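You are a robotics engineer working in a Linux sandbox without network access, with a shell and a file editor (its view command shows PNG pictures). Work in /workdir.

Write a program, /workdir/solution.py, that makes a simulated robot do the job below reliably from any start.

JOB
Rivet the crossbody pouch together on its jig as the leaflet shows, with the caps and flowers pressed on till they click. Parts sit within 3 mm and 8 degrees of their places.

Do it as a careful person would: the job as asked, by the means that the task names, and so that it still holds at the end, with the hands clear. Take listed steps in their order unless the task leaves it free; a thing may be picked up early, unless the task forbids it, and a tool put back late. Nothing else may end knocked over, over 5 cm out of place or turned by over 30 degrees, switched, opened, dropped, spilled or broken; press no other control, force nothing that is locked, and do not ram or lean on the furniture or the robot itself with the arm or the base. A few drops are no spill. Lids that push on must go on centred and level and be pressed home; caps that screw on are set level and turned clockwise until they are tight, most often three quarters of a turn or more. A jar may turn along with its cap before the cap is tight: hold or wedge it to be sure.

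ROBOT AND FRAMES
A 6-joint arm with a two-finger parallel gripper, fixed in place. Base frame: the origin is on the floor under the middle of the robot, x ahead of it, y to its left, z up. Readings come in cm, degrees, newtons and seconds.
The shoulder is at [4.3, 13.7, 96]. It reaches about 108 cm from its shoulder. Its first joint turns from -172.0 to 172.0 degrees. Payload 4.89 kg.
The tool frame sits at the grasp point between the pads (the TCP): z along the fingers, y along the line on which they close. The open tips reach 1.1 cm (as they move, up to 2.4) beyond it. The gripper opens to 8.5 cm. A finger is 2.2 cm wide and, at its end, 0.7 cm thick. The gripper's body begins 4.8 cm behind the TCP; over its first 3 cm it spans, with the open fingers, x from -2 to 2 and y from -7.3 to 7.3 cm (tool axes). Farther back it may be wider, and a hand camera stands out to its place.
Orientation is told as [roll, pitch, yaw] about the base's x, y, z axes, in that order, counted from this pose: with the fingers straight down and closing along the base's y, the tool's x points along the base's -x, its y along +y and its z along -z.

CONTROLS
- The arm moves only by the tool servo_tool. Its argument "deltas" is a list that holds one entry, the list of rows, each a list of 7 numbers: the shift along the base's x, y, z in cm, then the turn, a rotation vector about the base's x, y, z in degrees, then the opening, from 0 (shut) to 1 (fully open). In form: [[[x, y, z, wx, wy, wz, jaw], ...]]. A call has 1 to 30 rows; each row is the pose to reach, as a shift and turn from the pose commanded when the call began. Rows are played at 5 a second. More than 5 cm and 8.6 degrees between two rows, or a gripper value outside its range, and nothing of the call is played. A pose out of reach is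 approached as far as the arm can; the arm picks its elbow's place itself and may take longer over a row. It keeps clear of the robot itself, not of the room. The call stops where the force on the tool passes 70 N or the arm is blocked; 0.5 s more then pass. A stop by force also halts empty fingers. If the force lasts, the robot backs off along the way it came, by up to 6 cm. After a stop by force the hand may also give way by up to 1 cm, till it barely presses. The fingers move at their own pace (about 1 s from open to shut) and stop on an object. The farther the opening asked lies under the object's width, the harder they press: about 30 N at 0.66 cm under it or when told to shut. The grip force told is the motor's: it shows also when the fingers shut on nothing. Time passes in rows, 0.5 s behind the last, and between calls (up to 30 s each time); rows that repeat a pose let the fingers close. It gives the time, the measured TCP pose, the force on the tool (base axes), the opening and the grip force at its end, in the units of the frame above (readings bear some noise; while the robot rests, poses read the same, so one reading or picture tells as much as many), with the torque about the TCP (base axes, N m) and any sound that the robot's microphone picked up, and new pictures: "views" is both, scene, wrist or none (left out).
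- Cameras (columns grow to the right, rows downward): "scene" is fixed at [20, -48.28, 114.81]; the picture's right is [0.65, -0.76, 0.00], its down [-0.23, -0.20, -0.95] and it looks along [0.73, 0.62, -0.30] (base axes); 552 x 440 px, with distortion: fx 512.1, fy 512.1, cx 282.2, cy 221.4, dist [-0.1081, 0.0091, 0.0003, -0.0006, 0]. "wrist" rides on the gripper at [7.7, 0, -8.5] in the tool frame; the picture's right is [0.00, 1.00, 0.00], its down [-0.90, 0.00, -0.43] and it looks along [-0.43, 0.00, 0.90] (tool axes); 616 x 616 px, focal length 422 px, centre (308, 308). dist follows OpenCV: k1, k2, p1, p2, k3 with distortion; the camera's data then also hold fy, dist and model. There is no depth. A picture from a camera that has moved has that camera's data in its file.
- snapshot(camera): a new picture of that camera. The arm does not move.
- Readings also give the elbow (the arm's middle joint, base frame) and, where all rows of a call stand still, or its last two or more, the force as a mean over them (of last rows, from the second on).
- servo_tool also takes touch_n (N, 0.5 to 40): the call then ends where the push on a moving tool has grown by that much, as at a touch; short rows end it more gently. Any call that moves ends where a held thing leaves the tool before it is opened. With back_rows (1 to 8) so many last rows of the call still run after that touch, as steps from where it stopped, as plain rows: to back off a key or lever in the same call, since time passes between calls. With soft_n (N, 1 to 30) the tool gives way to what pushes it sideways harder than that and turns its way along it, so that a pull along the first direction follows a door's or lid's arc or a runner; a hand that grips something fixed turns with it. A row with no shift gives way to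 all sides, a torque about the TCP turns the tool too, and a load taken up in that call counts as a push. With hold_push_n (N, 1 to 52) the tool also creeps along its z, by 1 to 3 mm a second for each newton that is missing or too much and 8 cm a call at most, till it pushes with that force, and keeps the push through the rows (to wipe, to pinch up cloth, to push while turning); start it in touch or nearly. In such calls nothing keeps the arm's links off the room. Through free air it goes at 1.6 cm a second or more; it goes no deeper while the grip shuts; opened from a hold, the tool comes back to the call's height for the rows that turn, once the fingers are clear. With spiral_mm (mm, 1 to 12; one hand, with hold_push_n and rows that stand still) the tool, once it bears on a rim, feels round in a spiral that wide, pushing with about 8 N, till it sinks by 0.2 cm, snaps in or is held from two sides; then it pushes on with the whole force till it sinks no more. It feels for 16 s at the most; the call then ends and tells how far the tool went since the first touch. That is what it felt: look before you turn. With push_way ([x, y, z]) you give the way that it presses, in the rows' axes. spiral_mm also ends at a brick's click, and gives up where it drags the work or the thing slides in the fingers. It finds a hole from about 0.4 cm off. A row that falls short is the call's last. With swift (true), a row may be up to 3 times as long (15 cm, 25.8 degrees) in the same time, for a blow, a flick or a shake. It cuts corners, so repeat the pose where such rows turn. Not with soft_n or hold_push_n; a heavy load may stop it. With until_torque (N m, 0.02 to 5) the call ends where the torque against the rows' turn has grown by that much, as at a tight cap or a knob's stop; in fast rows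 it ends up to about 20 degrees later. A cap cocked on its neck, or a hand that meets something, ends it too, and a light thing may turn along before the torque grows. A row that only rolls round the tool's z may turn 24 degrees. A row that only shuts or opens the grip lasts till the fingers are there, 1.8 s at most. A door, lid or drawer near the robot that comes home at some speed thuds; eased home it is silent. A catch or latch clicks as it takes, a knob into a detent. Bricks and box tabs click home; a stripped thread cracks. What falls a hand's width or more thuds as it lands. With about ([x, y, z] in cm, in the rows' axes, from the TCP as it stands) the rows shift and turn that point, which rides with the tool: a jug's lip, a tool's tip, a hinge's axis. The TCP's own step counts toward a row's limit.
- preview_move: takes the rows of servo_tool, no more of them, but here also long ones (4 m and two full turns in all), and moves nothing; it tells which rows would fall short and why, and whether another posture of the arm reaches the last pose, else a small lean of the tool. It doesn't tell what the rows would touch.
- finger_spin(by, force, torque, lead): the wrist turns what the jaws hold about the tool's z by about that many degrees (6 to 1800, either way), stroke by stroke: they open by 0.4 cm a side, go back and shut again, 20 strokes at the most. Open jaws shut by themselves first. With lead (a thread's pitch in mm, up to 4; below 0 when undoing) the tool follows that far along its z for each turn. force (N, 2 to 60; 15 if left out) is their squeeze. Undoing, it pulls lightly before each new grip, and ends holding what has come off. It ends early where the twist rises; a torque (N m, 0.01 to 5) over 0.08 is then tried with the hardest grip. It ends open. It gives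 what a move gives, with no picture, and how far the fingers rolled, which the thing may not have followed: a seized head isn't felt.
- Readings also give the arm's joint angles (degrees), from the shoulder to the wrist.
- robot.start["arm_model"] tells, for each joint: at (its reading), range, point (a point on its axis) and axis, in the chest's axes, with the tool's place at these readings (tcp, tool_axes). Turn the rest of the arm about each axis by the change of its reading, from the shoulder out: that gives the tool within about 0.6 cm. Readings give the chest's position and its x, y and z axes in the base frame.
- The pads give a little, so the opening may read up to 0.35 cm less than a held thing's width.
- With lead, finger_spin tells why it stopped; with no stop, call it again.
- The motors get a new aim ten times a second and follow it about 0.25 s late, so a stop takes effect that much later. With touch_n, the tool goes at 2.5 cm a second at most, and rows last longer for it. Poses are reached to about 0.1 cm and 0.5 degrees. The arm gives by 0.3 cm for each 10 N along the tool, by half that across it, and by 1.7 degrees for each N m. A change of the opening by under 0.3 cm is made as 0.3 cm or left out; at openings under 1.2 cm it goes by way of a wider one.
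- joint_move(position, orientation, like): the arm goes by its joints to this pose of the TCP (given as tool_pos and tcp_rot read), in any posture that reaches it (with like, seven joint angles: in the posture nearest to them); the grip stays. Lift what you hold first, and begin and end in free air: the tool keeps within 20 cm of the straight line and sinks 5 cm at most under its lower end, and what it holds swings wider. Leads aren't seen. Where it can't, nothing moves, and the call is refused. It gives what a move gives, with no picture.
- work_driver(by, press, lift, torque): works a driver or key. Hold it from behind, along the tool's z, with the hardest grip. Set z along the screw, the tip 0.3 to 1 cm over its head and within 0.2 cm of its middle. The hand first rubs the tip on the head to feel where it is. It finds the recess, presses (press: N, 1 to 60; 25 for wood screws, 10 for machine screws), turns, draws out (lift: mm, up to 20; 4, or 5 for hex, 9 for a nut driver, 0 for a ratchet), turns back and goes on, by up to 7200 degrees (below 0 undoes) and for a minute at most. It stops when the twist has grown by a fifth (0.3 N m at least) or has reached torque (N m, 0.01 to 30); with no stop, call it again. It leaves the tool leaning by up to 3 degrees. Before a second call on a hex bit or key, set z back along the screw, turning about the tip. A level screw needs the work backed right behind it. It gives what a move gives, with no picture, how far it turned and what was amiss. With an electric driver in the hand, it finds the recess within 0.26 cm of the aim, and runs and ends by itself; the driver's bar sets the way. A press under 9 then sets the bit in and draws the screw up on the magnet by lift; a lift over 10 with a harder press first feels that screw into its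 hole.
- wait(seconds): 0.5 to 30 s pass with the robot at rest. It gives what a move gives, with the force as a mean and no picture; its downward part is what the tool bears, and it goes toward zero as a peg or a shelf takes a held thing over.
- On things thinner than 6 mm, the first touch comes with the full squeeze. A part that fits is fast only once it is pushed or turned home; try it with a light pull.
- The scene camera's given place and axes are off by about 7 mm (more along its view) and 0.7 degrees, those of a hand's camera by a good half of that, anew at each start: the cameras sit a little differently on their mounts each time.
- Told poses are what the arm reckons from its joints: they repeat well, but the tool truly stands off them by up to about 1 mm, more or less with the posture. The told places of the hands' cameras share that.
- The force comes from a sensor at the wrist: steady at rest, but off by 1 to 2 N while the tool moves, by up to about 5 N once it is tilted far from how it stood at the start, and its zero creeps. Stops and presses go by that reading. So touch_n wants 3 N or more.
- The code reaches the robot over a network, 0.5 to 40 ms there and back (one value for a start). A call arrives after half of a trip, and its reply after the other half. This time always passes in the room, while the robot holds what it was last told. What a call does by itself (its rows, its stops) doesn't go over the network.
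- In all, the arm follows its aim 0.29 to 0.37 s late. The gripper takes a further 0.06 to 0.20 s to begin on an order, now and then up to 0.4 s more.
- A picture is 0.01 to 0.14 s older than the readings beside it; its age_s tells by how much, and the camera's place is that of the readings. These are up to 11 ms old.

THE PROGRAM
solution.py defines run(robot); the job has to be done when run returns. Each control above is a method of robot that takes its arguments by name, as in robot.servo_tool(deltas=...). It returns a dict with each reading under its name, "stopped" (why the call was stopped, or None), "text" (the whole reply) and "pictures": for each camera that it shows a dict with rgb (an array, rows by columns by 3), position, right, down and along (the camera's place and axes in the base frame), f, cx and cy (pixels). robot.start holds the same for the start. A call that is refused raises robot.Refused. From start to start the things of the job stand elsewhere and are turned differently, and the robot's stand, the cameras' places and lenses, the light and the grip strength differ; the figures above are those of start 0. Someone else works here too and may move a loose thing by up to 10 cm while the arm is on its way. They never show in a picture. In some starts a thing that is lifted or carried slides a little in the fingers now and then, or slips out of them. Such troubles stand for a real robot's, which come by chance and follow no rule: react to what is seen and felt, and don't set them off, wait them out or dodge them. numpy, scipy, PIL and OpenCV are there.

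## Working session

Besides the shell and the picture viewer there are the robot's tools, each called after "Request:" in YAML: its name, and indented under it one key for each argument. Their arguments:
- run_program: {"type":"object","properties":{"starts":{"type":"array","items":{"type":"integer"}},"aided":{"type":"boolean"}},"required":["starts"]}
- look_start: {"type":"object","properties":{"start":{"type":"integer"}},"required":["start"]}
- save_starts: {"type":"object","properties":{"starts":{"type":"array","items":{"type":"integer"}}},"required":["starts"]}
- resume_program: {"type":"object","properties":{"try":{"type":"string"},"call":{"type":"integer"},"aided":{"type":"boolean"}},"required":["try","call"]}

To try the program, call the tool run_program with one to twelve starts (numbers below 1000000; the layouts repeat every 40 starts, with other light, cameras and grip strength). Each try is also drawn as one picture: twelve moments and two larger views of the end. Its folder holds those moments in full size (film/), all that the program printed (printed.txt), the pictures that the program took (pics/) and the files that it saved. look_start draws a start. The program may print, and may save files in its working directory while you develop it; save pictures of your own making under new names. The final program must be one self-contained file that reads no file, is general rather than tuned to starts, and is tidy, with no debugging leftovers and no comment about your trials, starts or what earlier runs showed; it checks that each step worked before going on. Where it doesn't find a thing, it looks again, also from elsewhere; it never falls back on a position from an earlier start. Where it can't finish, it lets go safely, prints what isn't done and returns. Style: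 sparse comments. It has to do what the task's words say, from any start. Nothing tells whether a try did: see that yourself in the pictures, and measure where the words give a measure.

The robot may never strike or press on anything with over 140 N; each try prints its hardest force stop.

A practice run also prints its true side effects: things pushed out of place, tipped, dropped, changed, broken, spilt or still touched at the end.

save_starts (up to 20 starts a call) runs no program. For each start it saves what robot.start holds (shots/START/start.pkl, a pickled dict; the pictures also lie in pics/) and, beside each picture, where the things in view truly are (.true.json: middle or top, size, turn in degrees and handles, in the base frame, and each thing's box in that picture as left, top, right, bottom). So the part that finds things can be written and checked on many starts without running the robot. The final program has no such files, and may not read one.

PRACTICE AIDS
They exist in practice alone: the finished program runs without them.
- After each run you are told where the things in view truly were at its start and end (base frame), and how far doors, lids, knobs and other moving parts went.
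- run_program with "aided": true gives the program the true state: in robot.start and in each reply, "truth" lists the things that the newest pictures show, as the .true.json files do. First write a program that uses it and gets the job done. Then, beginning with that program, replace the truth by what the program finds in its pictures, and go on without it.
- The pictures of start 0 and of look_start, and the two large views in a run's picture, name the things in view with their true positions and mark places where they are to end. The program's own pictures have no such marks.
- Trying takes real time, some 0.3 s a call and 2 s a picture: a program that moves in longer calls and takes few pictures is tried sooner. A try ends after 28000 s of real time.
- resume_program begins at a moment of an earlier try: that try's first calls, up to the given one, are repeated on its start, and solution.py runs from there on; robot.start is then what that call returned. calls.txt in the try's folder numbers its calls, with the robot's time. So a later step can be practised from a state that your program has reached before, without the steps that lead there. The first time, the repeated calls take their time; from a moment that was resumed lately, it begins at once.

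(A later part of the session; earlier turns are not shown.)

```bash
cd /workdir && cat src/c_vision.py src/d_find.py | grep -v "#DEV"
```

```text
class View:
    """A wrist picture, with the camera placed from the tool's pose and the mount."""

    def __init__(self, picture, tool, mount, opening, balance):
        self.picture, self.tool, self.opening = picture, tool, opening
        self.camera = tool * mount
        self.focal = np.array([picture["f"], picture.get("fy", picture["f"])], float)
        self.middle = np.array([picture["cx"], picture["cy"]], float) - 0.5
        rgb = np.asarray(picture["rgb"], np.float32)
        if picture.get("dist") is not None:
            K = np.array([[self.focal[0], 0, self.middle[0]], [0, self.focal[1], self.middle[1]], [0, 0, 1]])
            rgb = cv2.undistort(rgb, K, np.array(picture["dist"], float))
        self.rgb = cv2.GaussianBlur(rgb, (0, 0), 0.7) * np.float32(balance)
        self.measures = {}

    def local(self, points):
        return (np.asarray(points, float) - self.camera.t) @ self.camera.R

    def project(self, points):
        q = self.local(points)
        return q[..., :2] / np.maximum(q[..., 2:], 0.3) * self.focal + self.middle

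    def rays(self, pixels):
        flat = (np.asarray(pixels, float) - self.middle) / self.focal
        return np.concatenate([flat, np.ones_like(flat[..., :1])], axis=-1) @ self.camera.R.T

    def on_plane(self, pixels, z):
        rays = self.rays(pixels)
        return self.camera.t + rays * (z - self.camera.t[2]) / np.minimum(rays[..., 2:], -0.02)

    def scale(self, point):
        return self.focal[0] / max(self.local(point)[2], 1.0)

    def draw(self, pieces, pose):
        mask = np.zeros(self.rgb.shape[:2], np.uint8)
        for piece in pieces:
            hull = cv2.convexHull(np.int32(self.project(pose(piece)) * 16))
            cv2.fillConvexPoly(mask, hull, 1, shift=4)
        return mask

    def free(self):
        hidden = cv2.dilate(self.draw(finger_shapes(self.opening), self.tool), np.ones((5, 5), np.uint8))
        hidden[:2] = hidden[-2:] = hidden[:, :2] = hidden[:, -2:] = 1
        return np.float32(1 - hidden)

    def without(self, things):
        """The same view with these placed parts blanked out."""
        other = copy.copy(self)
        for part, pose in things:
            other.free = other.free * (1 - cv2.dilate(self.draw(part.proud, pose), np.ones((7, 7), np.uint8)))
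        return other

    def brass(self):
        """Where the view is more golden than the ground round about."""
        behind = cv2.morphologyEx(cv2.GaussianBlur(self["gold"], (0, 0), 2.0), cv2.MORPH_OPEN, np.ones((75, 75)))
        return self["gold"] > 0.21 + 0.55 * behind

    def navy(self):
        return np.float32((self["blue"] > 0.0) & (self["light"] < 0.68))

    def __getitem__(self, name):
        if name.startswith("-"):
            return -self[name[1:]]
        if name not in self.measures:
            r, g, b = cv2.split(self.rgb)
            self.measures[name] = np.float32({
                "gold": lambda: (np.minimum(r, g) - b) / (np.minimum(r, g) + b + 20),
                "yellow": lambda: (np.minimum(r, g) - b) / 150,
                "rust": lambda: (r - g) / 150,
                "pink": lambda: (r + b - 2 * g) / 150,
                "tan": lambda: (r - b) / 200,
                "brown": lambda: (r - b) / (r + b + 20),
                "red": lambda: (r - np.maximum(g, b)) / (r + 20),
                "green": lambda: (g - r) / (g + r + 20),
                "blue": lambda: (b - g) / (b + g + 20),
                "magenta": lambda: (r + b - 2 * g) / (r + g + b + 30),
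                "white": lambda: np.minimum(np.minimum(r, g), b) / 255,
                "light": lambda: np.sqrt(g / 255),
            }[name]())
        return self.measures[name]

    @staticmethod
    def sample(image, pixels):
        pixels = np.float32(pixels)
        grid = pixels.reshape(-1, pixels.shape[-2] if pixels.ndim > 2 else 1, 2)
        if not grid.size:
            return np.zeros(pixels.shape[:-1], np.float32)
        return cv2.remap(image, grid, None, cv2.INTER_LINEAR).reshape(pixels.shape[:-1])

    def blobs(self, mask, z, least, most):
        """Connected regions with an area between least and most (cm2), as pixel arrays."""
        _, labels, stats, centres = cv2.connectedComponentsWithStats(np.uint8(mask & (self.free > 0)))
        for i in np.flatnonzero(stats[1:, 4] >= 8) + 1:
            spot = self.on_plane(centres[i], z)
            if least <= stats[i, 4] / self.scale(spot) ** 2 <= most and apart(spot, self.camera.t) < 60:
                x, y, w, h = stats[i, :4]
                yield np.argwhere(labels[y:y + h, x:x + w] == i)[:, ::-1] + [x, y]


def hull_of(view, pose, piece):
    """Corners (in the piece's frame and in pixels) and outward normals of a piece's silhouette."""
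    pixels = view.project(pose(piece))
    order = cv2.convexHull(np.float32(pixels), returnPoints=False)[:, 0]
    corners = pixels[order]
    sides = np.roll(corners, -1, axis=0) - corners
    lengths = np.maximum(np.linalg.norm(sides, axis=1), 1e-6)
    normals = sides[:, ::-1] * [1, -1] / lengths[:, None]
    normals *= np.sign(np.sum(normals * (corners - corners.mean(0))))
    return piece[order], corners, normals, lengths


def outline(view, pose, edge):
    """Visible points of an edge, in the part's frame, with their outward normals in the picture."""
    hulls = [hull_of(view, pose, piece) for piece in edge.pieces + edge.cover]
    points, normals = [np.zeros((0, 3))], [np.zeros((0, 2))]
    for k, (corners, _, outward, lengths) in enumerate(hulls[:len(edge.pieces)]):
        ends = np.cumsum(np.minimum(lengths, 900))
        along = np.arange(0.5, ends[-1], max(1.5, ends[-1] / 500))
        side = np.searchsorted(ends, along)
        share = ((ends[side] - along) / np.minimum(lengths, 900)[side])[:, None]
        spots = corners[side] * share + np.roll(corners, -1, axis=0)[side] * (1 - share)
        pixels = view.project(pose(spots))
        keep = (view.sample(view.free, pixels) > 0.99) & (view.local(pose(spots))[:, 2] > 1.5)
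        for j, (_, others, facing, _) in enumerate(hulls):
            if j != k:
                outside = (pixels @ facing.T - np.sum(others * facing, axis=1)).max(axis=1)
                if j >= len(edge.pieces):
                    keep &= outside > 1.5
                else:
                    keep &= outside < 0.1 if edge.through else outside > 0.2
        points.append(spots[keep])
        normals.append(outward[side][keep])
    return np.vstack(points), np.vstack(normals)


def find_drops(view, measure, pixels, normals, reach):
    """Offset along each normal at which the measure drops most, and by how much."""
    steps = np.arange(-reach - 1.5, reach + 1.51, 0.5)
    profile = view.sample(view[measure], pixels[:, None] + steps[:, None] * normals[:, None])
    drop, steps = profile[:, :-4] - profile[:, 4:], steps[2:-2]
    best = np.argmax(drop[:, 1:-1] * np.exp(-0.4 * (steps[1:-1] / reach) ** 2), axis=1) + 1
    before, at, after = (drop[np.arange(len(best)), best + k] for k in (-1, 0, 1))
    bend = np.maximum(2 * at - before - after, 1e-4)
    return steps[best] + 0.5 * np.clip(0.5 * (after - before) / bend, -1, 1), at


class Fit:
    """A part's pose, with the share of each of its edges that was found there, and how snugly."""

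    def __init__(self, part, pose, shares, counts, snug):
        self.part, self.pose, self.shares, self.counts, self.snug = part, pose, shares, counts, snug
        self.share = shares[0]
        self.place = pose(part.middle)
        self.examined = False


FLAT = (0.5, 0.5, 0.01, 0.02, 0.02, 8.0)
ROUND = (0.5, 0.5, 0.01, 0.02, 0.02, 0.02)
FREE = (0.6, 0.6, 0.5, 10.0, 10.0, 10.0)


def fit(views, part, guess, spread, reach=0.5, axes=None):
    """Refines a pose on the part's edges. spread is the doubt in it: shifts and turns along axes."""
    views, edges = views if isinstance(views, list) else [views], part.edges
    axes = np.kron(np.eye(2), np.eye(3) if axes is None else axes)
    prior = np.zeros((6 + len(edges),) * 2)
    prior[:6, :6] = axes @ np.diag(1 / np.square(spread)) @ axes.T
    prior[6:, 6:] = np.eye(len(edges)) / 0.3 ** 2
    pose, bias = guess, np.zeros(len(edges))
    widest = float(np.clip(reach * views[0].scale(guess(part.centre)), 3, 30))
    for width in [widest, widest, *np.geomspace(widest, 2.0, 4)[1:]]:
        pivot = pose(part.centre)
        rows, gaps, groups, seen = [], [], [], []
        for view, (k, edge) in itertools.product(views, enumerate(edges)):
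            points, normals = outline(view, pose, edge)
            world = pose(points)
            gap, drop = find_drops(view, edge.measure, view.project(world), normals, round(2 * width) / 2)
            q, n = view.local(world), normals * view.focal
            pull = np.c_[n, -np.sum(n * q[:, :2], axis=1) / q[:, 2]] / q[:, 2:] @ view.camera.R.T
            twist = np.radians(np.cross(world - pivot, pull))
            rows.append(np.c_[pull, twist, np.tile(np.eye(len(edges))[k], (len(q), 1))])
            gaps.append(gap - bias[k])
            groups.append(np.full(len(q), k))
            seen.append(np.clip((drop - 0.02) / 0.05, 0, 1))
        rows, gaps, groups, seen = np.vstack(rows), *map(np.concatenate, (gaps, groups, seen))
        off = np.r_[pivot - guess(part.centre), turn_of(pose.R @ guess.R.T), bias]
        step = np.zeros(len(off))
        for soft in np.geomspace(width / 1.5, max(width / 5, 0.5), 5):
            weight = seen / (1 + ((gaps - rows @ step) / soft) ** 2) ** 2
            step = np.linalg.solve(rows.T @ (rows * weight[:, None]) + prior, rows.T @ (weight * gaps) - prior @ off)
        pose, bias = pose.turned(turn(step[3:6]), pivot).shifted(step[:3]), bias + step[6:]
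    gaps = np.where(seen > 0.4, np.abs(gaps - rows @ step), 9)
    counts = np.bincount(groups, minlength=len(edges))
    shares = np.bincount(groups, gaps < 1, len(edges)) / np.maximum(counts, 1)
    return Fit(part, pose, shares, counts, np.exp(-2 * gaps ** 2).sum() / max(len(gaps), 1))


def find_rings(view, z):
    """Pixels of the middles of the whole red socket rings in a view."""
    r, g, b = cv2.split(view.rgb)
    strength = np.clip(r - np.maximum(g, b) - 8, 0, None)
    mask = cv2.dilate(np.uint8((view["red"] > 0.13) & (view["gold"] < 0.13) & (view["magenta"] > 0.1)), np.ones((3, 3)))
    found = []
    for pixels in view.blobs(mask > 0, z, 0.15, 3.0):
        spots, weight = view.on_plane(pixels, z)[:, :2], strength[pixels[:, 1], pixels[:, 0]] + 1e-3
        root = np.sqrt(weight)
        *centre, rest = np.linalg.lstsq(np.c_[2 * spots, np.ones(len(spots))] * root[:, None],
                                        np.sum(spots ** 2, axis=1) * root, rcond=None)[0]
        radius = np.sqrt(max(rest + np.dot(centre, centre), 0))
        away = spots - centre
        scatter = np.sqrt(np.average((np.linalg.norm(away, axis=1) - radius) ** 2, weights=weight))
        sectors = np.histogram(np.arctan2(away[:, 1], away[:, 0]), 12, (-np.pi, np.pi))[0]
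        if abs(radius / RING_RADIUS - 1) < 0.25 and scatter < 0.12 and np.count_nonzero(sectors) >= 11:
            found.append(view.project([*centre, z]))
    return found


def find_jig(view):
    """The jig's pose from its two lilac rests, borne out by the red rings before them."""
    depth = view.camera.t[2] - 30
    lilac = (view["magenta"] > 0.06) & (view["blue"] > 0.04) & (view["white"] > 0.3)
    rests = [(p.mean(axis=0), len(p)) for p in view.blobs(lilac, depth, 2, 60)]
    best, most = None, 3.5
    for (a, size_a), (b, size_b) in itertools.permutations(rests, 2):
        z = view.camera.t[2] - 30 * 2 * REST_CENTRE[1] / apart(view.on_plane(a, depth), view.on_plane(b, depth))
        left, right = view.on_plane(a, z), view.on_plane(b, z)
        if not all(5 < n / view.scale(p) ** 2 < 18 for n, p in ((size_a, left), (size_b, right))):
            continue
        jig = Pose((left + right) / 2, yaw=heading(left - right) - 90) * Pose(-REST_CENTRE * [1, 0, 1])
        near = np.vstack([circle(r, 0) for r in np.arange(0.3, 1.4, 0.1)])
        redness = [view.sample(view["red"], view.project(jig(s + near))) for s in SOCKETS]
        rings = sum(np.percentile(r, 93) - np.median(r) > 0.025 for r in redness)
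        if rings > most:
            best, most = jig, rings
    return best


def navy_share(view, pixels, z):
    """How much of the ground just outside a region is navy, as a panel's border is."""
    corners = view.on_plane(cv2.convexHull(np.int32(pixels))[:, 0], z)
    middle = (corners.min(axis=0) + corners.max(axis=0)) / 2
    sides = zip(corners, np.roll(corners, -1, axis=0))
    border = np.vstack([np.linspace(a, b, 1 + int(4 * apart(a, b))) for a, b in sides])
    border += 0.5 * (border - middle) / np.maximum(np.linalg.norm(border - middle, axis=1), 0.1)[:, None]
    return view.sample(view.navy, view.project(border)).mean()


def regions(view, family, z):
    """The regions of a view that have the colour and about the size of a family of parts."""
    if family is PANELS:
        masks, areas = [view["white"] > level for level in (0.45, 0.3, 0.6)], (25, 170)
    elif PINK in family:
        masks, areas = [(view["magenta"] > 0.1) & (view["red"] > 0.12)], (2.0, 14)
    else:
        masks, areas = [view.brass], (2.0, 14) if YELLOW in family else (0.4, 4.0)
    for mask in masks:
        for pixels in view.blobs(cv2.morphologyEx(np.uint8(mask), cv2.MORPH_CLOSE, np.ones((3, 3))) > 0, z, *areas):
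            if family is not PANELS or navy_share(view, pixels, z) > 0.35:
                yield pixels


def overlap(view, found, pixels):
    """Intersection over union of a fitted silhouette and a region of the picture."""
    region = np.zeros(view.free.shape, np.uint8)
    region[pixels[:, 1], pixels[:, 0]] = 1
    cv2.drawContours(region, cv2.findContours(region, cv2.RETR_EXTERNAL, cv2.CHAIN_APPROX_SIMPLE)[0], -1, 1, -1)
    shape = view.draw(found.part.pieces, found.pose) * np.uint8(view.free)
    region |= shape & view.draw(found.part.edges[0].cover, found.pose)
    return np.count_nonzero(shape & region) / max(np.count_nonzero(shape | region), 1)


def tab_guesses(view, pixels, z):
    """Searches round a piece of gold ring for the navy strap that belongs to it."""
    ring = np.vstack([RING_PATH[1:-1], (RING_PATH[1:-2] + RING_PATH[2:-1]) / 2])
    strap = box((-0.6, 0.7, 1.4, 2.0, 2.8), (-0.6, 0.6), (SHEET,))
    beside = np.vstack([box((0.0, 1.0), (-1.4, 1.4), (0,)), [(-1.3, 0, 0)]])
    middle = view.on_plane(pixels.mean(axis=0), z + 0.5) - UP * 0.5
    shifts = box(np.arange(-1.2, 1.3, 0.2), np.arange(-1.2, 1.3, 0.2), (0,))
    gold = cv2.GaussianBlur(np.float32(view.brass), (0, 0), 1.0)
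    best, most = [], 1.0
    for yaw in range(0, 360, 8):
        pose = Pose(middle, yaw=yaw) * Pose((-4.0, 0, 0))
        score = sum(weight * view.sample(image, view.project(pose(points) + shifts[:, None])).mean(axis=1)
                    for weight, image, points in ((1, gold, ring), (1, view.navy, strap), (-0.3, view.navy, beside)))
        if score.max() > most:
            best, most = [pose.shifted(shifts[np.argmax(score)])], score.max()
    return best


def panel_guesses(view, part, pixels, z):
    """Tells a panel by the size of its white face; its knob shows which way it lies."""
    centre, size, angle = cv2.minAreaRect(np.float32(view.on_plane(pixels, z + SHEET)[:, :2]))
    for quarter in range(4):
        length, width = size[quarter % 2], size[1 - quarter % 2]
        if abs(width / 8.4 - 1) < 0.2 and abs(length / (part.length - 1.1) - 1) < 0.2:
            pose = Pose([*centre, z], yaw=angle + 90 * quarter) * Pose((0.45 - part.length / 2, 0, 0))
            knob = view.sample(view["brown"], view.project(pose(part.centre + circle(0.4, 0))))
            if np.mean(knob > 0.2) > 0.15:
                yield pose


def guesses(view, part, pixels, z, anyhow):
    """Poses in which a part seen as this region may rest on the level z; with anyhow, fallen over as well."""
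    if part in PANELS:
        return panel_guesses(view, part, pixels, z)
    if part is TAB:
        return tab_guesses(view, pixels, z)
    tips, spins = {POST: (106,), CAP: (90, 138)}.get(part, (40, 75)), (0, 20, -20) if part in STUDS else (0,)
    attitudes = [(0, 0), *itertools.product(tips, range(0, 360, 40))] if anyhow else [(0, 0)]
    turns = [turn([0, 0, yaw]) @ turn([0, -tip, 0]) @ turn([0, 0, spin]) for tip, yaw in attitudes for spin in spins]
    middle = view.on_plane(pixels.mean(axis=0), z + 0.5) - UP * 0.5
    return [Pose(middle - R @ UP * [0.5, 0.5, 0] - UP * (part.solid @ R[2]).min(), R) for R in turns]


def hollow(view, pose, z):
    """Whether a dark bore shows in a part's end at about the height z."""
    shades = ([view.sample(view.rgb[..., 1], view.project(pose(circle(radius, z + off)))) for radius in (0.15, 0.47)]
              for off in np.arange(-0.25, 0.26, 0.05))
    return any(np.median(bore) < 0.7 * np.percentile(rim, 15) for bore, rim in shades)


def belied(views, found):
    """Whether a cap or a flower, whose outline is much the same both ways up, shows the other end than was fitted."""
    if found.part not in (CAP, *STUDS):
        return False
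    cameras = [found.pose.inverse()(view.camera.t) for view in views]
    facing = [(view, camera[2] / np.linalg.norm(camera)) for view, camera in zip(views, cameras)]
    top = [hollow(view, found.pose, found.part.height - 0.1) for view, share in facing if share > 0.45]
    foot = [hollow(view, found.pose, 0.05) for view, share in facing if share < -0.45]
    return any(top) or bool(foot) and not any(foot)


def fit_either_way(views, part, guess, spread, reach):
    found = fit(views, part, guess, spread, reach)
    if belied(views, found):
        return fit(views, part, found.pose * Pose(UP * part.height, turn([180, 0, 0])), spread, 0.3)
    return found


def worth(found, sights):
    """How well a fit explains the regions seen; 0 if it does not."""
    if found.part in PANELS:
        marks = found.share - 0.1, found.shares[2] + 0.2
    elif found.part is TAB:
        marks = found.share + 0.22, found.shares[1] + 0.1
    else:
        marks = found.share, np.mean([overlap(view, found, pixels) for view, pixels in sights]) - 0.03
    return sum(marks) + found.snug - 0.04 * (found.pose.slant > 50) if min(marks) > 0.58 else 0


def identify(sights, parts, levels):
    """The part that best explains a region. Seen from several sides, it need not lie flat on one of the levels."""
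    views, anyhow = [view for view, _ in sights], len(sights) > 1
    best, most = None, 0
    for part in parts:
        if part is TAB and most > 2.1:
            break
        starts = sights if part is TAB or part in PANELS else sights[:1]
        for (view, pixels), z in itertools.product(starts, levels):
            for guess in guesses(view, part, pixels, z, anyhow):
                if anyhow and most > 2.6:
                    return best
                if part in PANELS:
                    spread = (1.0, 1.0, 0.3, 2.0, 2.0, 5.0)
                else:
                    spin = 0.02 if part in (POST, CAP) and guess.slant < 1 else 10
                    spread = (0.5, 0.5, 0.04 if anyhow else 0.01, 0.02, 0.02, spin)
                fits = [fit_either_way(views, part, guess, spread, 0.9 if part in PANELS else 0.4)]
                if anyhow:
                    fits = [fit(views, part, fits[0].pose, spread, 0.3)]
                    fits += [fit_either_way(views, part, fit(views, part, fits[0].pose, FREE, 0.5).pose, FREE, 0.3)]
                for found, doubt in zip(fits, (0, 0.3)):
                    value = worth(found, sights) - doubt
                    if value > most:
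                        best, most = found, value
    return best


def halves(pixels):
    """A region cut in two across its length."""
    centred = pixels - pixels.mean(axis=0)
    along = centred @ np.linalg.svd(centred, full_matrices=False)[2][0]
    return [pixels[along < 0], pixels[along >= 0]]


def find_parts(view, ground, level):
    """The parts that stand whole in a view, and the odd regions that look like parts but fit none.
    ground gives the height under a point, or None where no part can be."""
    found, odd = [], []
    for family in FAMILIES:
        for pixels in list(regions(view, family, level)):
            z = ground(view.on_plane(pixels.mean(axis=0), level + 0.5))
            z = z and ground(view.on_plane(pixels.mean(axis=0), z + 0.5))
            if z is None or view.free[pixels[:, 1], pixels[:, 0]].mean() < 0.5:
                continue
            spot = view.on_plane(pixels.mean(axis=0), z + 0.5)
            if family is PANELS and any(apart(spot, f.place) < 3 for f in found):
                continue
            fits = [identify([(view, pixels)], family, [z])]
            if not fits[0] and CAP in family and len(pixels) > 2 * view.scale(spot) ** 2:
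                fits = [identify([(view, half)], (POST, CAP), [z]) for half in halves(pixels)]
            for best in filter(None, fits):
                found.append(best)
                view = view.without([(best.part, best.pose)])
            if not all(fits):
                odd.append((family, spot, pixels))
    return found, [(family, spot) for family, spot, pixels in odd if view.free[pixels[:, 1], pixels[:, 0]].mean() > 0.3
                   and not (family is PANELS and any(f.part in PANELS and apart(spot, f.place) < 3 for f in found))]


def crossing(sights):
    """The point nearest to the lines of sight."""
    rays = [view.rays(pixels.mean(axis=0)) for view, pixels in sights]
    across = [np.eye(3) - np.outer(ray, ray) / (ray @ ray) for ray in rays]
    return np.linalg.solve(sum(across), sum(a @ view.camera.t for a, (view, _) in zip(across, sights)))


def find_strays(views, family, parts, spot, relief):
    """Those of these parts of a family that lie near a spot in any attitude, from views of several sides."""
    reach, link = (8, 5) if family is PANELS else (2.8, 1.5)
    seen = [[(view.on_plane(p.mean(axis=0), spot[2]), p) for p in regions(view, family, spot[2])] for view in views]
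    seeds = [place for group in seen for place, _ in group if apart(place, spot) < reach]
    found, tried = [], set()
    for seed in sorted(seeds, key=lambda place: apart(place, spot)):
        nearest = [(view, *min(group, key=lambda region: apart(region[0], seed)))
                   for view, group in zip(views, seen) if group]
        sights = [(view, pixels) for view, place, pixels in nearest if apart(place, seed) < link]
        areas = [len(pixels) / view.scale(seed) ** 2 for view, pixels in sights]
        sights = [sight for sight, area in zip(sights, areas) if 0.5 < area / np.median(areas) < 1.6]
        key = tuple(id(pixels) for _, pixels in sights)
        explained = any(apart(seed, f.place) < max(link / 1.5, f.part.radius) for f in found)
        if len(sights) < 2 or key in tried or len(tried) > 5 or explained:
            continue
        tried.add(key)
        middle = crossing(sights)
        under = relief(middle + np.vstack([circle(share * link, 0) for share in (0.1, 0.3, 0.6)]))
        levels = [z for z, _ in collections.Counter(np.round(under, 2)).most_common(2)]
        propped = np.clip(middle[2], under.min(), under.max() + 2) - 0.5
        best = identify(sights, parts, levels) or identify(sights, parts, [propped])
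        if best and not any(apart(best.place, f.place) < 0.8 for f in found):
            found.append(best)
    return found


def seen_well(found):
    if found.part in PANELS:
        return max(found.shares[:2]) > 0.65 and found.shares[2] > 0.3
    return found.shares[1] > 0.55 and found.share > 0.3 if found.part is TAB else found.share > 0.65


def refit(view, found, reach):
    spread = ROUND if found.part in (POST, CAP) else (0.5, 0.5, 0.05, 0.5, 0.5, 3) if found.part in PANELS else FLAT
    return fit_either_way([view], found.part, found.pose, spread, reach)
```

Request:
run_program:
  starts: [310,321,332,343,354,365,376,387,398,409,420,433]

```text
start 310: the program ran to its end; ended at 491 s after 237 calls; force stops 0; side effects: none; picture: runs/054_start310/film.png
truly, at the start (base frame, cm): rivet post middle [78.8, 9.2, 76.3], turned -87.0 degrees; rivet post middle [79.0, 5.0, 76.3], turned -87.0 degrees; rivet post middle [79.2, 0.8, 76.3], turned -87.0 degrees; rivet post middle [83.0, 9.4, 76.3], turned -87.0 degrees; rivet post middle [83.2, 5.2, 76.3], turned -87.0 degrees; rivet post middle [83.4, 1.0, 76.3], turned -87.0 degrees; back panel middle [87.1, 62.4, 76.2], turned -87.0 degrees; tall pocket middle [87.4, 48.3, 76.2], turned -87.0 degrees; short pocket middle [91.5, -9.5, 76.2], turned -87.0 degrees; strap tab middle [80.6, -6.2, 76.0], turned -87.0 degrees; strap tab middle [81.0, -13.2, 76.0], turned -87.0 degrees; rivet cap middle [87.2, 9.6, 76.0], turned -87.0 degrees; rivet cap middle [87.4, 5.4, 76.0], turned -87.0 degrees; rivet cap middle [87.6, 1.2, 76.0], turned -87.0 degrees; rivet cap middle [91.4, 9.8, 76.0], turned -87.0 degrees; rivet cap middle [91.6, 5.6, 76.0], turned -87.0 degrees
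truly, at the end (base frame, cm): back panel middle [94.0, 26.5, 77.1], turned -90.0 degrees; tall pocket middle [92.1, 26.5, 77.3], turned -90.0 degrees; short pocket middle [90.1, 26.5, 77.6], turned -90.0 degrees; strap tab middle [98.8, 33.0, 77.5], turned 90.0 degrees; strap tab middle [98.8, 20.0, 77.5], turned -90.0 degrees; rivet cap middle [98.8, 22.1, 77.7], turned -87.0 degrees; rivet cap middle [94.8, 22.1, 77.7], turned -87.0 degrees; rivet cap middle [85.3, 30.9, 77.7], turned -87.0 degrees; rivet cap middle [98.8, 30.9, 77.7], turned -87.0 degrees; rivet cap middle [94.8, 30.9, 77.7], turned -87.0 degrees; rivet cap middle [85.3, 22.1, 77.7], turned -87.0 degrees; felt flower middle [88.2, 28.1, 77.8], turned -90.0 degrees; felt flower middle [90.0, 24.6, 77.8], turned -90.0 degrees; rivet jig middle [94.0, 26.5, 76.1], turned -90.0 degrees; crossbody pouch leaflet middle [118.5, 26.5, 88.3], turned -90.0 degrees; rivet tray middle [87.2, -2.2, 75.6], turned -87.0 degrees
truly, parts that move: sewing pedal turns from 0 (shut) to 11 (open) degrees: -0 at the start, -0 to -0 on the way, -0 at the end
Done: the pouch is riveted together.

start 321: the program ran to its end; ended at 482 s after 227 calls; force stops 0; side effects: none; picture: runs/054_start321/film.png
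truly, at the start (base frame, cm): rivet post middle [70.2, -10.7, 76.3], turned -90.0 degrees; rivet post middle [70.2, -14.9, 76.3], turned -90.0 degrees; rivet post middle [70.2, -19.1, 76.3], turned -90.0 degrees; rivet post middle [74.4, -10.7, 76.3], turned -90.0 degrees; rivet post middle [74.4, -14.9, 76.3], turned -90.0 degrees; rivet post middle [74.4, -19.1, 76.3], turned -90.0 degrees; back panel middle [77.9, 42.3, 76.2], turned -93.0 degrees; tall pocket middle [76.7, 28.3, 76.2], turned -93.0 degrees; short pocket middle [81.9, -30.0, 76.2], turned -90.0 degrees; strap tab middle [71.2, -26.1, 76.0], turned -90.0 degrees; strap tab middle [71.2, -33.1, 76.0], turned -90.0 degrees; rivet cap middle [78.6, -10.7, 76.0], turned -90.0 degrees; rivet cap middle [78.6, -14.9, 76.0], turned -90.0 degrees; rivet cap middle [78.6, -19.1, 76.0], turned -90.0 degrees; rivet cap middle [82.8, -10.7, 76.0], turned -90.0 degrees; rivet cap middle [82.8, -14.9, 76.0], turned -90.0 degrees
truly, at the end (base frame, cm): back panel middle [84.0, 6.5, 77.1], turned -90.0 degrees; tall pocket middle [82.1, 6.5, 77.3], turned -90.0 degrees; short pocket middle [80.0, 6.5, 77.6], turned -90.0 degrees; strap tab middle [88.8, 13.0, 77.5], turned 91.0 degrees; strap tab middle [88.8, -0.1, 77.5], turned -92.0 degrees; rivet cap middle [88.8, 2.1, 77.7], turned -90.0 degrees; rivet cap middle [84.8, 2.1, 77.7], turned -91.0 degrees; rivet cap middle [75.3, 10.9, 77.7], turned -90.0 degrees; rivet cap middle [88.8, 10.9, 77.7], turned -90.0 degrees; rivet cap middle [84.8, 10.9, 77.7], turned -91.0 degrees; rivet cap middle [75.3, 2.1, 77.7], turned -89.0 degrees; felt flower middle [78.1, 8.1, 77.8], turned -90.0 degrees; felt flower middle [79.9, 4.6, 77.8], turned -90.0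 degrees; rivet jig middle [84.0, 6.5, 76.1], turned -90.0 degrees; crossbody pouch leaflet middle [108.5, 6.5, 88.3], turned -90.0 degrees; rivet tray middle [78.0, -22.5, 75.6], turned -90.0 degrees
Done: the pouch is riveted together.

start 332: the program ran to its end; ended at 490 s after 231 calls; force stops 0; side effects: none; picture: runs/054_start332/film.png
truly, at the start (base frame, cm): rivet post middle [74.5, -0.7, 76.3], turned -89.0 degrees; rivet post middle [74.6, -4.9, 76.3], turned -89.0 degrees; rivet post middle [74.6, -9.1, 76.3], turned -89.0 degrees; rivet post middle [78.7, -0.7, 76.3], turned -89.0 degrees; rivet post middle [78.8, -4.9, 76.3], turned -89.0 degrees; rivet post middle [78.8, -9.1, 76.3], turned -89.0 degrees; back panel middle [81.9, 53.3, 76.2], turned -92.0 degrees; tall pocket middle [81.0, 39.3, 76.2], turned -92.0 degrees; short pocket middle [86.5, -19.8, 76.2], turned -89.0 degrees; strap tab middle [75.8, -16.1, 76.0], turned -89.0 degrees; strap tab middle [75.9, -23.1, 76.0], turned -89.0 degrees; rivet cap middle [82.9, -0.6, 76.0], turned -89.0 degrees; rivet cap middle [83.0, -4.8, 76.0], turned -89.0 degrees; rivet cap middle [83.0, -9.0, 76.0], turned -89.0 degrees; rivet cap middle [87.1, -0.5, 76.0], turned -89.0 degrees; rivet cap middle [87.1, -4.7, 76.0], turned -89.0 degrees
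truly, at the end (base frame, cm): back panel middle [89.1, 16.5, 77.1], turned -90.0 degrees; tall pocket middle [87.1, 16.5, 77.3], turned -90.0 degrees; short pocket middle [85.0, 16.5, 77.6], turned -90.0 degrees; strap tab middle [93.7, 23.0, 77.5], turned 90.0 degrees; strap tab middle [93.8, 10.0, 77.5], turned -90.0 degrees; rivet cap middle [93.8, 12.1, 77.7], turned -88.0 degrees; rivet cap middle [89.8, 12.1, 77.7], turned -89.0 degrees; rivet cap middle [80.3, 20.9, 77.7], turned -89.0 degrees; rivet cap middle [93.8, 20.9, 77.7], turned -89.0 degrees; rivet cap middle [89.8, 20.9, 77.7], turned -89.0 degrees; rivet cap middle [80.3, 12.1, 77.7], turned -89.0 degrees; felt flower middle [83.1, 18.1, 77.8], turned -89.0 degrees; felt flower middle [84.9, 14.6, 77.8], turned -90.0 degrees; rivet jig middle [89.0, 16.5, 76.1], turned -90.0 degrees; crossbody pouch leaflet middle [113.5, 16.5, 88.3], turned -90.0 degrees; rivet tray middle [82.5, -12.4, 75.6], turned -89.0 degrees
Cap 2: the rivet cap is not where it was. Trying again.
Done: the pouch is riveted together.

start 343: the program ran to its end; ended at 545 s after 253 calls; force stops 0; side effects: none; picture: runs/054_start343/film.png
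truly, at the start (base frame, cm): rivet post middle [78.6, 4.9, 76.3], turned -87.0 degrees; rivet post middle [78.9, 0.7, 76.3], turned -87.0 degrees; rivet post middle [79.1, -3.5, 76.3], turned -87.0 degrees; rivet post middle [82.8, 5.1, 76.3], turned -87.0 degrees; rivet post middle [83.1, 0.9, 76.3], turned -87.0 degrees; rivet post middle [83.3, -3.3, 76.3], turned -87.0 degrees; back panel middle [85.7, 55.9, 76.2], turned -90.0 degrees; tall pocket middle [85.3, 41.9, 76.2], turned -90.0 degrees; short pocket middle [91.5, -13.7, 76.2], turned -87.0 degrees; strap tab middle [80.6, -10.5, 76.0], turned -87.0 degrees; strap tab middle [81.0, -17.4, 76.0], turned -87.0 degrees; rivet cap middle [87.0, 5.4, 76.0], turned -87.0 degrees; rivet cap middle [87.3, 1.2, 76.0], turned -87.0 degrees; rivet cap middle [87.5, -3.0, 76.0], turned -87.0 degrees; rivet cap middle [91.2, 5.6, 76.0], turned -87.0 degrees; rivet cap middle [91.5, 1.4, 76.0], turned -87.0 degrees
truly, at the end (base frame, cm): back panel middle [94.1, 21.5, 77.1], turned -90.0 degrees; tall pocket middle [92.2, 21.5, 77.3], turned -90.0 degrees; short pocket middle [90.1, 21.4, 77.6], turned -90.0 degrees; strap tab middle [98.8, 27.9, 77.5], turned 90.0 degrees; strap tab middle [98.8, 14.9, 77.5], turned -91.0 degrees; rivet cap middle [85.3, 17.1, 77.7], turned -89.0 degrees; rivet cap middle [94.8, 25.9, 77.7], turned -87.0 degrees; rivet cap middle [85.3, 25.9, 77.7], turned -85.0 degrees; rivet cap middle [98.8, 25.9, 77.7], turned -86.0 degrees; rivet cap middle [98.8, 17.1, 77.7], turned -85.0 degrees; rivet cap middle [94.8, 17.1, 77.7], turned -85.0 degrees; felt flower middle [88.3, 23.0, 77.8], turned -90.0 degrees; felt flower middle [90.0, 19.5, 77.8], turned -90.0 degrees; rivet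 jig middle [94.0, 21.5, 76.1], turned -90.0 degrees; crossbody pouch leaflet middle [118.5, 21.5, 88.3], turned -90.0 degrees; panel tray middle [85.7, 48.9, 75.6], turned -90.0 degrees
Right tab: the part left the fingers. Trying again.
Done: the pouch is riveted together.

start 354: the program ran to its end; ended at 468 s after 222 calls; force stops 0; side effects: none; picture: runs/054_start354/film.png
truly, at the start (base frame, cm): rivet post middle [80.0, 4.8, 76.3], turned -94.0 degrees; rivet post middle [79.7, 0.6, 76.3], turned -94.0 degrees; rivet post middle [79.4, -3.6, 76.3], turned -94.0 degrees; rivet post middle [84.2, 4.5, 76.3], turned -94.0 degrees; rivet post middle [83.9, 0.3, 76.3], turned -94.0 degrees; rivet post middle [83.6, -3.9, 76.3], turned -94.0 degrees; back panel middle [87.2, 55.5, 76.2], turned -92.0 degrees; tall pocket middle [86.4, 41.5, 76.2], turned -92.0 degrees; short pocket middle [90.4, -15.2, 76.2], turned -94.0 degrees; strap tab middle [80.0, -10.6, 76.0], turned -94.0 degrees; strap tab middle [79.5, -17.6, 76.0], turned -94.0 degrees; rivet cap middle [88.4, 4.2, 76.0], turned -94.0 degrees; rivet cap middle [88.1, 0.1, 76.0], turned -94.0 degrees; rivet cap middle [87.8, -4.1, 76.0], turned -94.0 degrees; rivet cap middle [92.5, 4.0, 76.0], turned -94.0 degrees; rivet cap middle [92.3, -0.2, 76.0], turned -94.0 degrees
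truly, at the end (base frame, cm): back panel middle [94.1, 21.5, 77.1], turned -90.0 degrees; tall pocket middle [92.1, 21.5, 77.3], turned -90.0 degrees; short pocket middle [90.1, 21.5, 77.6], turned -90.0 degrees; strap tab middle [98.8, 28.1, 77.5], turned 90.0 degrees; strap tab middle [98.8, 14.9, 77.5], turned -92.0 degrees; rivet cap middle [98.8, 17.1, 77.7], turned -94.0 degrees; rivet cap middle [94.8, 17.1, 77.7], turned -115.0 degrees; rivet cap middle [85.3, 25.9, 77.7], turned -94.0 degrees; rivet cap middle [98.8, 25.9, 77.7], turned -95.0 degrees; rivet cap middle [94.8, 25.9, 77.7], turned -94.0 degrees; rivet cap middle [85.3, 17.1, 77.7], turned -95.0 degrees; felt flower middle [88.2, 23.1, 77.8], turned -91.0 degrees; felt flower middle [90.0, 19.6, 77.8], turned -90.0 degrees; rivet jig middle [94.0, 21.5, 76.1], turned -90.0 degrees; crossbody pouch leaflet middle [118.5, 21.5, 88.3], turned -90.0 degrees; panel tray middle [87.0, 48.5, 75.6], turned -92.0 degrees
Done: the pouch is riveted together.

start 365: the program ran to its end; ended at 448 s after 224 calls; force stops 0; side effects: none; picture: runs/054_start365/film.png
truly, at the start (base frame, cm): rivet post middle [75.2, 4.3, 76.3], turned -90.0 degrees; rivet post middle [75.2, 0.1, 76.3], turned -90.0 degrees; rivet post middle [75.2, -4.1, 76.3], turned -90.0 degrees; rivet post middle [79.4, 4.3, 76.3], turned -90.0 degrees; rivet post middle [79.4, 0.1, 76.3], turned -90.0 degrees; rivet post middle [79.4, -4.1, 76.3], turned -90.0 degrees; back panel middle [82.6, 58.9, 76.2], turned -88.0 degrees; tall pocket middle [82.6, 44.9, 76.2], turned -88.0 degrees; short pocket middle [86.9, -15.0, 76.2], turned -90.0 degrees; strap tab middle [76.2, -11.1, 76.0],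 turned -90.0 degrees; strap tab middle [76.2, -18.1, 76.0], turned -90.0 degrees; rivet cap middle [83.6, 4.3, 76.0], turned -90.0 degrees; rivet cap middle [83.6, 0.1, 76.0], turned -90.0 degrees; rivet cap middle [83.6, -4.1, 76.0], turned -90.0 degrees; rivet cap middle [87.8, 4.3, 76.0], turned -90.0 degrees; rivet cap middle [87.8, 0.1, 76.0], turned -90.0 degrees
truly, at the end (base frame, cm): back panel middle [89.1, 21.5, 77.1], turned -90.0 degrees; tall pocket middle [87.1, 21.4, 77.3], turned -90.0 degrees; short pocket middle [85.1, 21.5, 77.6], turned -90.0 degrees; strap tab middle [93.8, 28.0, 77.5], turned 91.0 degrees; strap tab middle [93.8, 14.8, 77.5], turned -92.0 degrees; rivet cap middle [93.8, 17.0, 77.7], turned -90.0 degrees; rivet cap middle [89.8, 17.1, 77.7], turned -90.0 degrees; rivet cap middle [80.3, 25.9, 77.7], turned -90.0 degrees; rivet cap middle [93.8, 25.8, 77.7], turned -90.0 degrees; rivet cap middle [89.8, 25.8, 77.7], turned -90.0 degrees; rivet cap middle [80.3, 17.1, 77.7], turned -90.0 degrees; felt flower middle [83.2, 23.1, 77.8], turned -89.0 degrees; felt flower middle [84.9, 19.6, 77.8], turned -89.0 degrees; rivet jig middle [89.0, 21.5, 76.1], turned -90.0 degrees; crossbody pouch leaflet middle [113.5, 21.5, 88.3], turned -90.0 degrees; rivet tray middle [83.0, -7.5, 75.6], turned -90.0 degrees
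Done: the pouch is riveted together.

start 376: the program ran to its end; ended at 457 s after 223 calls; force stops 0; side effects: none; picture: runs/054_start376/film.png
truly, at the start (base frame, cm): rivet post middle [74.9, -0.9, 76.3], turned -91.0 degrees; rivet post middle [74.8, -5.1, 76.3], turned -91.0 degrees; rivet post middle [74.7, -9.3, 76.3], turned -91.0 degrees; rivet post middle [79.1, -0.9, 76.3], turned -91.0 degrees; rivet post middle [79.0, -5.1, 76.3], turned -91.0 degrees; rivet post middle [78.9, -9.3, 76.3], turned -91.0 degrees; back panel middle [82.2, 50.9, 76.2], turned -91.0 degrees; tall pocket middle [81.6, 36.9, 76.2], turned -91.0 degrees; short pocket middle [86.3, -20.4, 76.2], turned -91.0 degrees; strap tab middle [75.7, -16.3, 76.0], turned -91.0 degrees; strap tab middle [75.5, -23.3, 76.0], turned -91.0 degrees; rivet cap middle [83.3, -1.0, 76.0], turned -91.0 degrees; rivet cap middle [83.2, -5.2, 76.0], turned -91.0 degrees; rivet cap middle [83.1, -9.4, 76.0], turned -91.0 degrees; rivet cap middle [87.5, -1.1, 76.0], turned -91.0 degrees; rivet cap middle [87.4, -5.3, 76.0], turned -91.0 degrees
truly, at the end (base frame, cm): back panel middle [89.0, 16.5, 77.1], turned -90.0 degrees; tall pocket middle [87.1, 16.5, 77.3], turned -90.0 degrees; short pocket middle [85.1, 16.5, 77.6], turned -90.0 degrees; strap tab middle [93.8, 23.0, 77.5], turned 90.0 degrees; strap tab middle [93.9, 9.9, 77.5], turned -91.0 degrees; rivet cap middle [93.8, 12.1, 77.7], turned -91.0 degrees; rivet cap middle [89.8, 12.1, 77.7], turned -91.0 degrees; rivet cap middle [80.3, 20.9, 77.7], turned -91.0 degrees; rivet cap middle [93.8, 20.9, 77.7], turned -91.0 degrees; rivet cap middle [89.8, 20.8, 77.7], turned -90.0 degrees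; rivet cap middle [80.3, 12.1, 77.7], turned -90.0 degrees; felt flower middle [83.2, 18.1, 77.8], turned -90.0 degrees; felt flower middle [85.0, 14.6, 77.8], turned -90.0 degrees; rivet jig middle [89.0, 16.5, 76.1], turned -90.0 degrees; crossbody pouch leaflet middle [113.5, 16.5, 88.3], turned -90.0 degrees; panel tray middle [82.1, 43.9, 75.6], turned -91.0 degrees
Done: the pouch is riveted together.

start 387: the program ran to its end; ended at 457 s after 226 calls; force stops 0; side effects: none; picture: runs/054_start387/film.png
truly, at the start (base frame, cm): rivet post middle [65.2, -0.7, 76.3], turned -90.0 degrees; rivet post middle [65.2, -4.9, 76.3], turned -90.0 degrees; rivet post middle [65.2, -9.1, 76.3], turned -90.0 degrees; rivet post middle [69.4, -0.7, 76.3], turned -90.0 degrees; rivet post middle [69.4, -4.9, 76.3], turned -90.0 degrees; rivet post middle [69.4, -9.1, 76.3], turned -90.0 degrees; back panel middle [73.0, 52.5, 76.2], turned -90.0 degrees; tall pocket middle [72.6, 38.5, 76.2], turned -90.0 degrees; short pocket middle [76.9, -20.0, 76.2], turned -90.0 degrees; strap tab middle [66.2, -16.1, 76.0], turned -90.0 degrees; strap tab middle [66.2, -23.1, 76.0], turned -90.0 degrees; rivet cap middle [73.6, -0.7, 76.0], turned -90.0 degrees; rivet cap middle [73.6, -4.9, 76.0], turned -90.0 degrees; rivet cap middle [73.6, -9.1, 76.0], turned -90.0 degrees; rivet cap middle [77.8, -0.7, 76.0], turned -90.0 degrees; rivet cap middle [77.8, -4.9, 76.0], turned -90.0 degrees
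truly, at the end (base frame, cm): back panel middle [79.0, 16.5, 77.1], turned -90.0 degrees; tall pocket middle [77.1, 16.5, 77.3], turned -90.0 degrees; short pocket middle [75.1, 16.5, 77.6], turned -90.0 degrees; strap tab middle [83.8, 23.1, 77.5], turned 89.0 degrees; strap tab middle [83.8, 9.9, 77.5], turned -92.0 degrees; rivet cap middle [83.8, 12.1, 77.7], turned -90.0 degrees; rivet cap middle [79.8, 12.1, 77.7], turned -91.0 degrees; rivet cap middle [70.3, 20.9, 77.7], turned -90.0 degrees; rivet cap middle [83.8, 20.9, 77.7], turned -90.0 degrees; rivet cap middle [79.8, 20.9, 77.7], turned -90.0 degrees; rivet cap middle [70.3, 12.1, 77.7], turned -90.0 degrees; felt flower middle [73.2, 18.1, 77.8], turned -89.0 degrees; felt flower middle [75.0, 14.6, 77.8], turned -90.0 degrees; rivet jig middle [79.0, 16.5, 76.1], turned -90.0 degrees; crossbody pouch leaflet middle [103.5, 16.5, 88.3], turned -90.0 degrees; rivet tray middle [73.0, -12.5, 75.6], turned -90.0 degrees
Done: the pouch is riveted together.

start 398: the program ran to its end; ended at 490 s after 234 calls; force stops 0; side effects: none; picture: runs/054_start398/film.png
truly, at the start (base frame, cm): rivet post middle [80.2, -4.4, 76.3], turned -91.0 degrees; rivet post middle [80.1, -8.6, 76.3], turned -91.0 degrees; rivet post middle [80.0, -12.8, 76.3], turned -91.0 degrees; rivet post middle [84.4, -4.5, 76.3], turned -91.0 degrees; rivet post middle [84.3, -8.7, 76.3], turned -91.0 degrees; rivet post middle [84.2, -12.9, 76.3], turned -91.0 degrees; back panel middle [87.9, 49.9, 76.2], turned -91.0 degrees; tall pocket middle [87.3, 35.9, 76.2], turned -91.0 degrees; short pocket middle [91.5, -23.9, 76.2], turned -91.0 degrees; strap tab middle [80.9, -19.9, 76.0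], turned -91.0 degrees; strap tab middle [80.8, -26.9, 76.0], turned -91.0 degrees; rivet cap middle [88.6, -4.6, 76.0], turned -91.0 degrees; rivet cap middle [88.5, -8.8, 76.0], turned -91.0 degrees; rivet cap middle [88.4, -13.0, 76.0], turned -91.0 degrees; rivet cap middle [92.8, -4.7, 76.0], turned -91.0 degrees; rivet cap middle [92.7, -8.9, 76.0], turned -91.0 degrees
truly, at the end (base frame, cm): back panel middle [94.1, 11.5, 77.1], turned -90.0 degrees; tall pocket middle [92.1, 11.5, 77.3], turned -90.0 degrees; short pocket middle [90.1, 11.5, 77.6], turned -90.0 degrees; strap tab middle [98.8, 18.0, 77.5], turned 90.0 degrees; strap tab middle [98.8, 4.9, 77.5], turned -92.0 degrees; rivet cap middle [98.8, 7.1, 77.7], turned -91.0 degrees; rivet cap middle [94.8, 7.1, 77.7], turned -91.0 degrees; rivet cap middle [85.3, 15.9, 77.7], turned -90.0 degrees; rivet cap middle [98.8, 15.9, 77.7], turned -92.0 degrees; rivet cap middle [94.8, 15.9, 77.7], turned -91.0 degrees; rivet cap middle [85.3, 7.1, 77.7], turned -91.0 degrees; felt flower middle [88.2, 13.1, 77.8], turned -91.0 degrees; felt flower middle [90.0, 9.6, 77.8], turned -91.0 degrees; rivet jig middle [94.0, 11.5, 76.1], turned -90.0 degrees; crossbody pouch leaflet middle [118.5, 11.5, 88.3], turned -90.0 degrees; rivet tray middle [87.8, -16.4, 75.6], turned -91.0 degrees
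Post 4: the part left the fingers. Trying again.
Done: the pouch is riveted together.

start 409: the program ran to its end; ended at 471 s after 227 calls; force stops 0; side effects: none; picture: runs/054_start409/film.png
truly, at the start (base frame, cm): rivet post middle [75.3, 11.6, 76.3], turned -93.0 degrees; rivet post middle [75.1, 7.4, 76.3], turned -93.0 degrees; rivet post middle [74.9, 3.2, 76.3], turned -93.0 degrees; rivet post middle [79.5, 11.4, 76.3], turned -93.0 degrees; rivet post middle [79.3, 7.2, 76.3], turned -93.0 degrees; rivet post middle [79.1, 3.0, 76.3], turned -93.0 degrees; back panel middle [82.0, 65.1, 76.2], turned -88.0 degrees; tall pocket middle [82.1, 51.1, 76.2], turned -88.0 degrees; short pocket middle [86.2, -8.2, 76.2], turned -93.0 degrees; strap tab middle [75.7, -3.9, 76.0], turned -93.0 degrees; strap tab middle [75.4, -10.9, 76.0], turned -93.0 degrees; rivet cap middle [83.7, 11.2, 76.0], turned -93.0 degrees; rivet cap middle [83.5, 7.0, 76.0], turned -93.0 degrees; rivet cap middle [83.3, 2.8, 76.0], turned -93.0 degrees; rivet cap middle [87.9, 11.0, 76.0], turned -93.0 degrees; rivet cap middle [87.7, 6.8, 76.0], turned -93.0 degrees
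truly, at the end (base frame, cm): back panel middle [89.1, 26.5, 77.1], turned -90.0 degrees; tall pocket middle [87.2, 26.5, 77.3], turned -90.0 degrees; short pocket middle [85.1, 26.5, 77.6], turned -90.0 degrees; strap tab middle [93.8, 33.0, 77.5], turned 90.0 degrees; strap tab middle [93.9, 19.9, 77.5], turned -91.0 degrees; rivet cap middle [93.8, 22.1, 77.7], turned -92.0 degrees; rivet cap middle [89.8, 22.1, 77.7], turned -93.0 degrees; rivet cap middle [80.3, 30.9, 77.7], turned -93.0 degrees; rivet cap middle [93.8, 30.8, 77.7], turned -93.0 degrees; rivet cap middle [89.8, 30.9, 77.7], turned -93.0 degrees; rivet cap middle [80.3, 22.1, 77.7], turned -93.0 degrees; felt flower middle [83.2, 28.1, 77.8], turned -91.0 degrees; felt flower middle [85.0, 24.6, 77.8], turned -88.0 degrees; rivet jig middle [89.0, 26.5, 76.1], turned -90.0 degrees; crossbody pouch leaflet middle [113.5, 26.5, 88.3], turned -90.0 degrees; rivet tray middle [82.6, -0.6, 75.6], turned -93.0 degrees
Done: the pouch is riveted together.

start 420: the program ran to its end; ended at 497 s after 241 calls; force stops 0; side effects: none; picture: runs/054_start420/film.png
truly, at the start (base frame, cm): rivet post middle [78.7, 4.8, 76.3], turned -89.0 degrees; rivet post middle [78.8, 0.6, 76.3], turned -89.0 degrees; rivet post middle [78.8, -3.6, 76.3], turned -89.0 degrees; rivet post middle [82.9, 4.8, 76.3], turned -89.0 degrees; rivet post middle [83.0, 0.6, 76.3], turned -89.0 degrees; rivet post middle [83.0, -3.6, 76.3], turned -89.0 degrees; back panel middle [86.4, 59.5, 76.2], turned -86.0 degrees; tall pocket middle [87.0, 45.5, 76.2], turned -86.0 degrees; short pocket middle [90.7, -14.4, 76.2], turned -89.0 degrees; strap tab middle [79.9, -10.6, 76.0], turned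 -89.0 degrees; strap tab middle [80.0, -17.6, 76.0], turned -89.0 degrees; rivet cap middle [87.1, 4.9, 76.0], turned -89.0 degrees; rivet cap middle [87.2, 0.7, 76.0], turned -89.0 degrees; rivet cap middle [87.2, -3.5, 76.0], turned -89.0 degrees; rivet cap middle [91.3, 4.9, 76.0], turned -89.0 degrees; rivet cap middle [91.4, 0.7, 76.0], turned -89.0 degrees
truly, at the end (base frame, cm): back panel middle [94.1, 21.5, 77.1], turned -90.0 degrees; tall pocket middle [92.1, 21.5, 77.3], turned -90.0 degrees; short pocket middle [90.2, 21.5, 77.6], turned -90.0 degrees; strap tab middle [98.7, 28.1, 77.5], turned 91.0 degrees; strap tab middle [98.8, 15.0, 77.5], turned -91.0 degrees; rivet cap middle [98.8, 17.1, 77.7], turned -91.0 degrees; rivet cap middle [94.8, 17.1, 77.7], turned -89.0 degrees; rivet cap middle [85.3, 25.9, 77.7], turned -89.0 degrees; rivet cap middle [98.8, 25.9, 77.7], turned -87.0 degrees; rivet cap middle [94.8, 25.9, 77.7], turned -89.0 degrees; rivet cap middle [85.3, 17.1, 77.7], turned -89.0 degrees; felt flower middle [88.3, 23.1, 77.8], turned -90.0 degrees; felt flower middle [90.1, 19.6, 77.8], turned -90.0 degrees; rivet jig middle [94.0, 21.5, 76.1], turned -90.0 degrees; crossbody pouch leaflet middle [118.5, 21.5, 88.3], turned -90.0 degrees; rivet tray middle [86.7, -6.9, 75.6], turned -89.0 degrees
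truly, parts that move: sewing pedal turns from 0 (shut) to 11 (open) degrees: -0 at the start, -0 to -0 on the way, -0 at the end
Cap 2: the rivet cap is not where it was. Trying again.
Done: the pouch is riveted together.

start 433: the program ran to its end; ended at 476 s after 226 calls; force stops 0; side effects: none; picture: runs/054_start433/film.png
truly, at the start (base frame, cm): rivet post middle [64.6, -5.9, 76.3], turned -88.0 degrees; rivet post middle [64.9, -14.3, 76.3], turned -88.0 degrees; rivet post middle [68.9, -10.0, 76.3], turned -88.0 degrees; rivet post middle [69.1, -14.2, 76.3], turned -88.0 degrees; back panel middle [71.9, 47.7, 76.2], turned -93.0 degrees; tall pocket middle [70.9, 33.8, 76.2], turned -93.0 degrees; short pocket middle [76.9, -24.8, 76.2], turned -88.0 degrees; strap tab middle [66.1, -21.3, 76.0], turned -88.0 degrees; strap tab middle [66.4, -28.3, 76.0], turned -88.0 degrees; rivet cap middle [73.0, -5.7, 76.0], turned -88.0 degrees; rivet cap middle [73.1, -9.9, 76.0], turned -88.0 degrees; rivet cap middle [73.2, -14.1, 76.0], turned -88.0 degrees; rivet cap middle [77.2, -5.5, 76.0], turned -88.0 degrees; rivet cap middle [77.3, -9.7, 76.0], turned -88.0 degrees; rivet cap middle [77.4, -13.9, 76.0], turned -88.0 degrees; felt flower middle [80.9, -6.2, 76.1], turned -88.0 degrees
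truly, at the end (base frame, cm): back panel middle [79.0, 11.5, 77.1], turned -90.0 degrees; tall pocket middle [77.2, 11.5, 77.3], turned -90.0 degrees; short pocket middle [75.1, 11.5, 77.6], turned -90.0 degrees; strap tab middle [83.8, 18.0, 77.5], turned 90.0 degrees; strap tab middle [83.9, 4.9, 77.5], turned -91.0 degrees; rivet cap middle [83.8, 7.1, 77.7], turned -88.0 degrees; rivet cap middle [79.8, 7.1, 77.7], turned -88.0 degrees; rivet cap middle [70.3, 15.9, 77.7], turned -86.0 degrees; rivet cap middle [83.8, 15.9, 77.7], turned -88.0 degrees; rivet cap middle [79.8, 15.9, 77.7], turned -88.0 degrees; rivet cap middle [70.3, 7.1, 77.7], turned -88.0 degrees; felt flower middle [73.2, 13.1, 77.8], turned -90.0 degrees; felt flower middle [75.1, 9.6, 77.8], turned -88.0 degrees; rivet jig middle [79.0, 11.5, 76.1], turned -90.0 degrees; crossbody pouch leaflet middle [103.5, 11.5, 88.3], turned -90.0 degrees; rivet tray middle [72.8, -17.5, 75.6], turned -88.0 degrees
truly, parts that move: sewing pedal turns from 0 (shut) to 11 (open) degrees: -0 at the start, -0 to -0 on the way, -0 at the end
Done: the pouch is riveted together.
```

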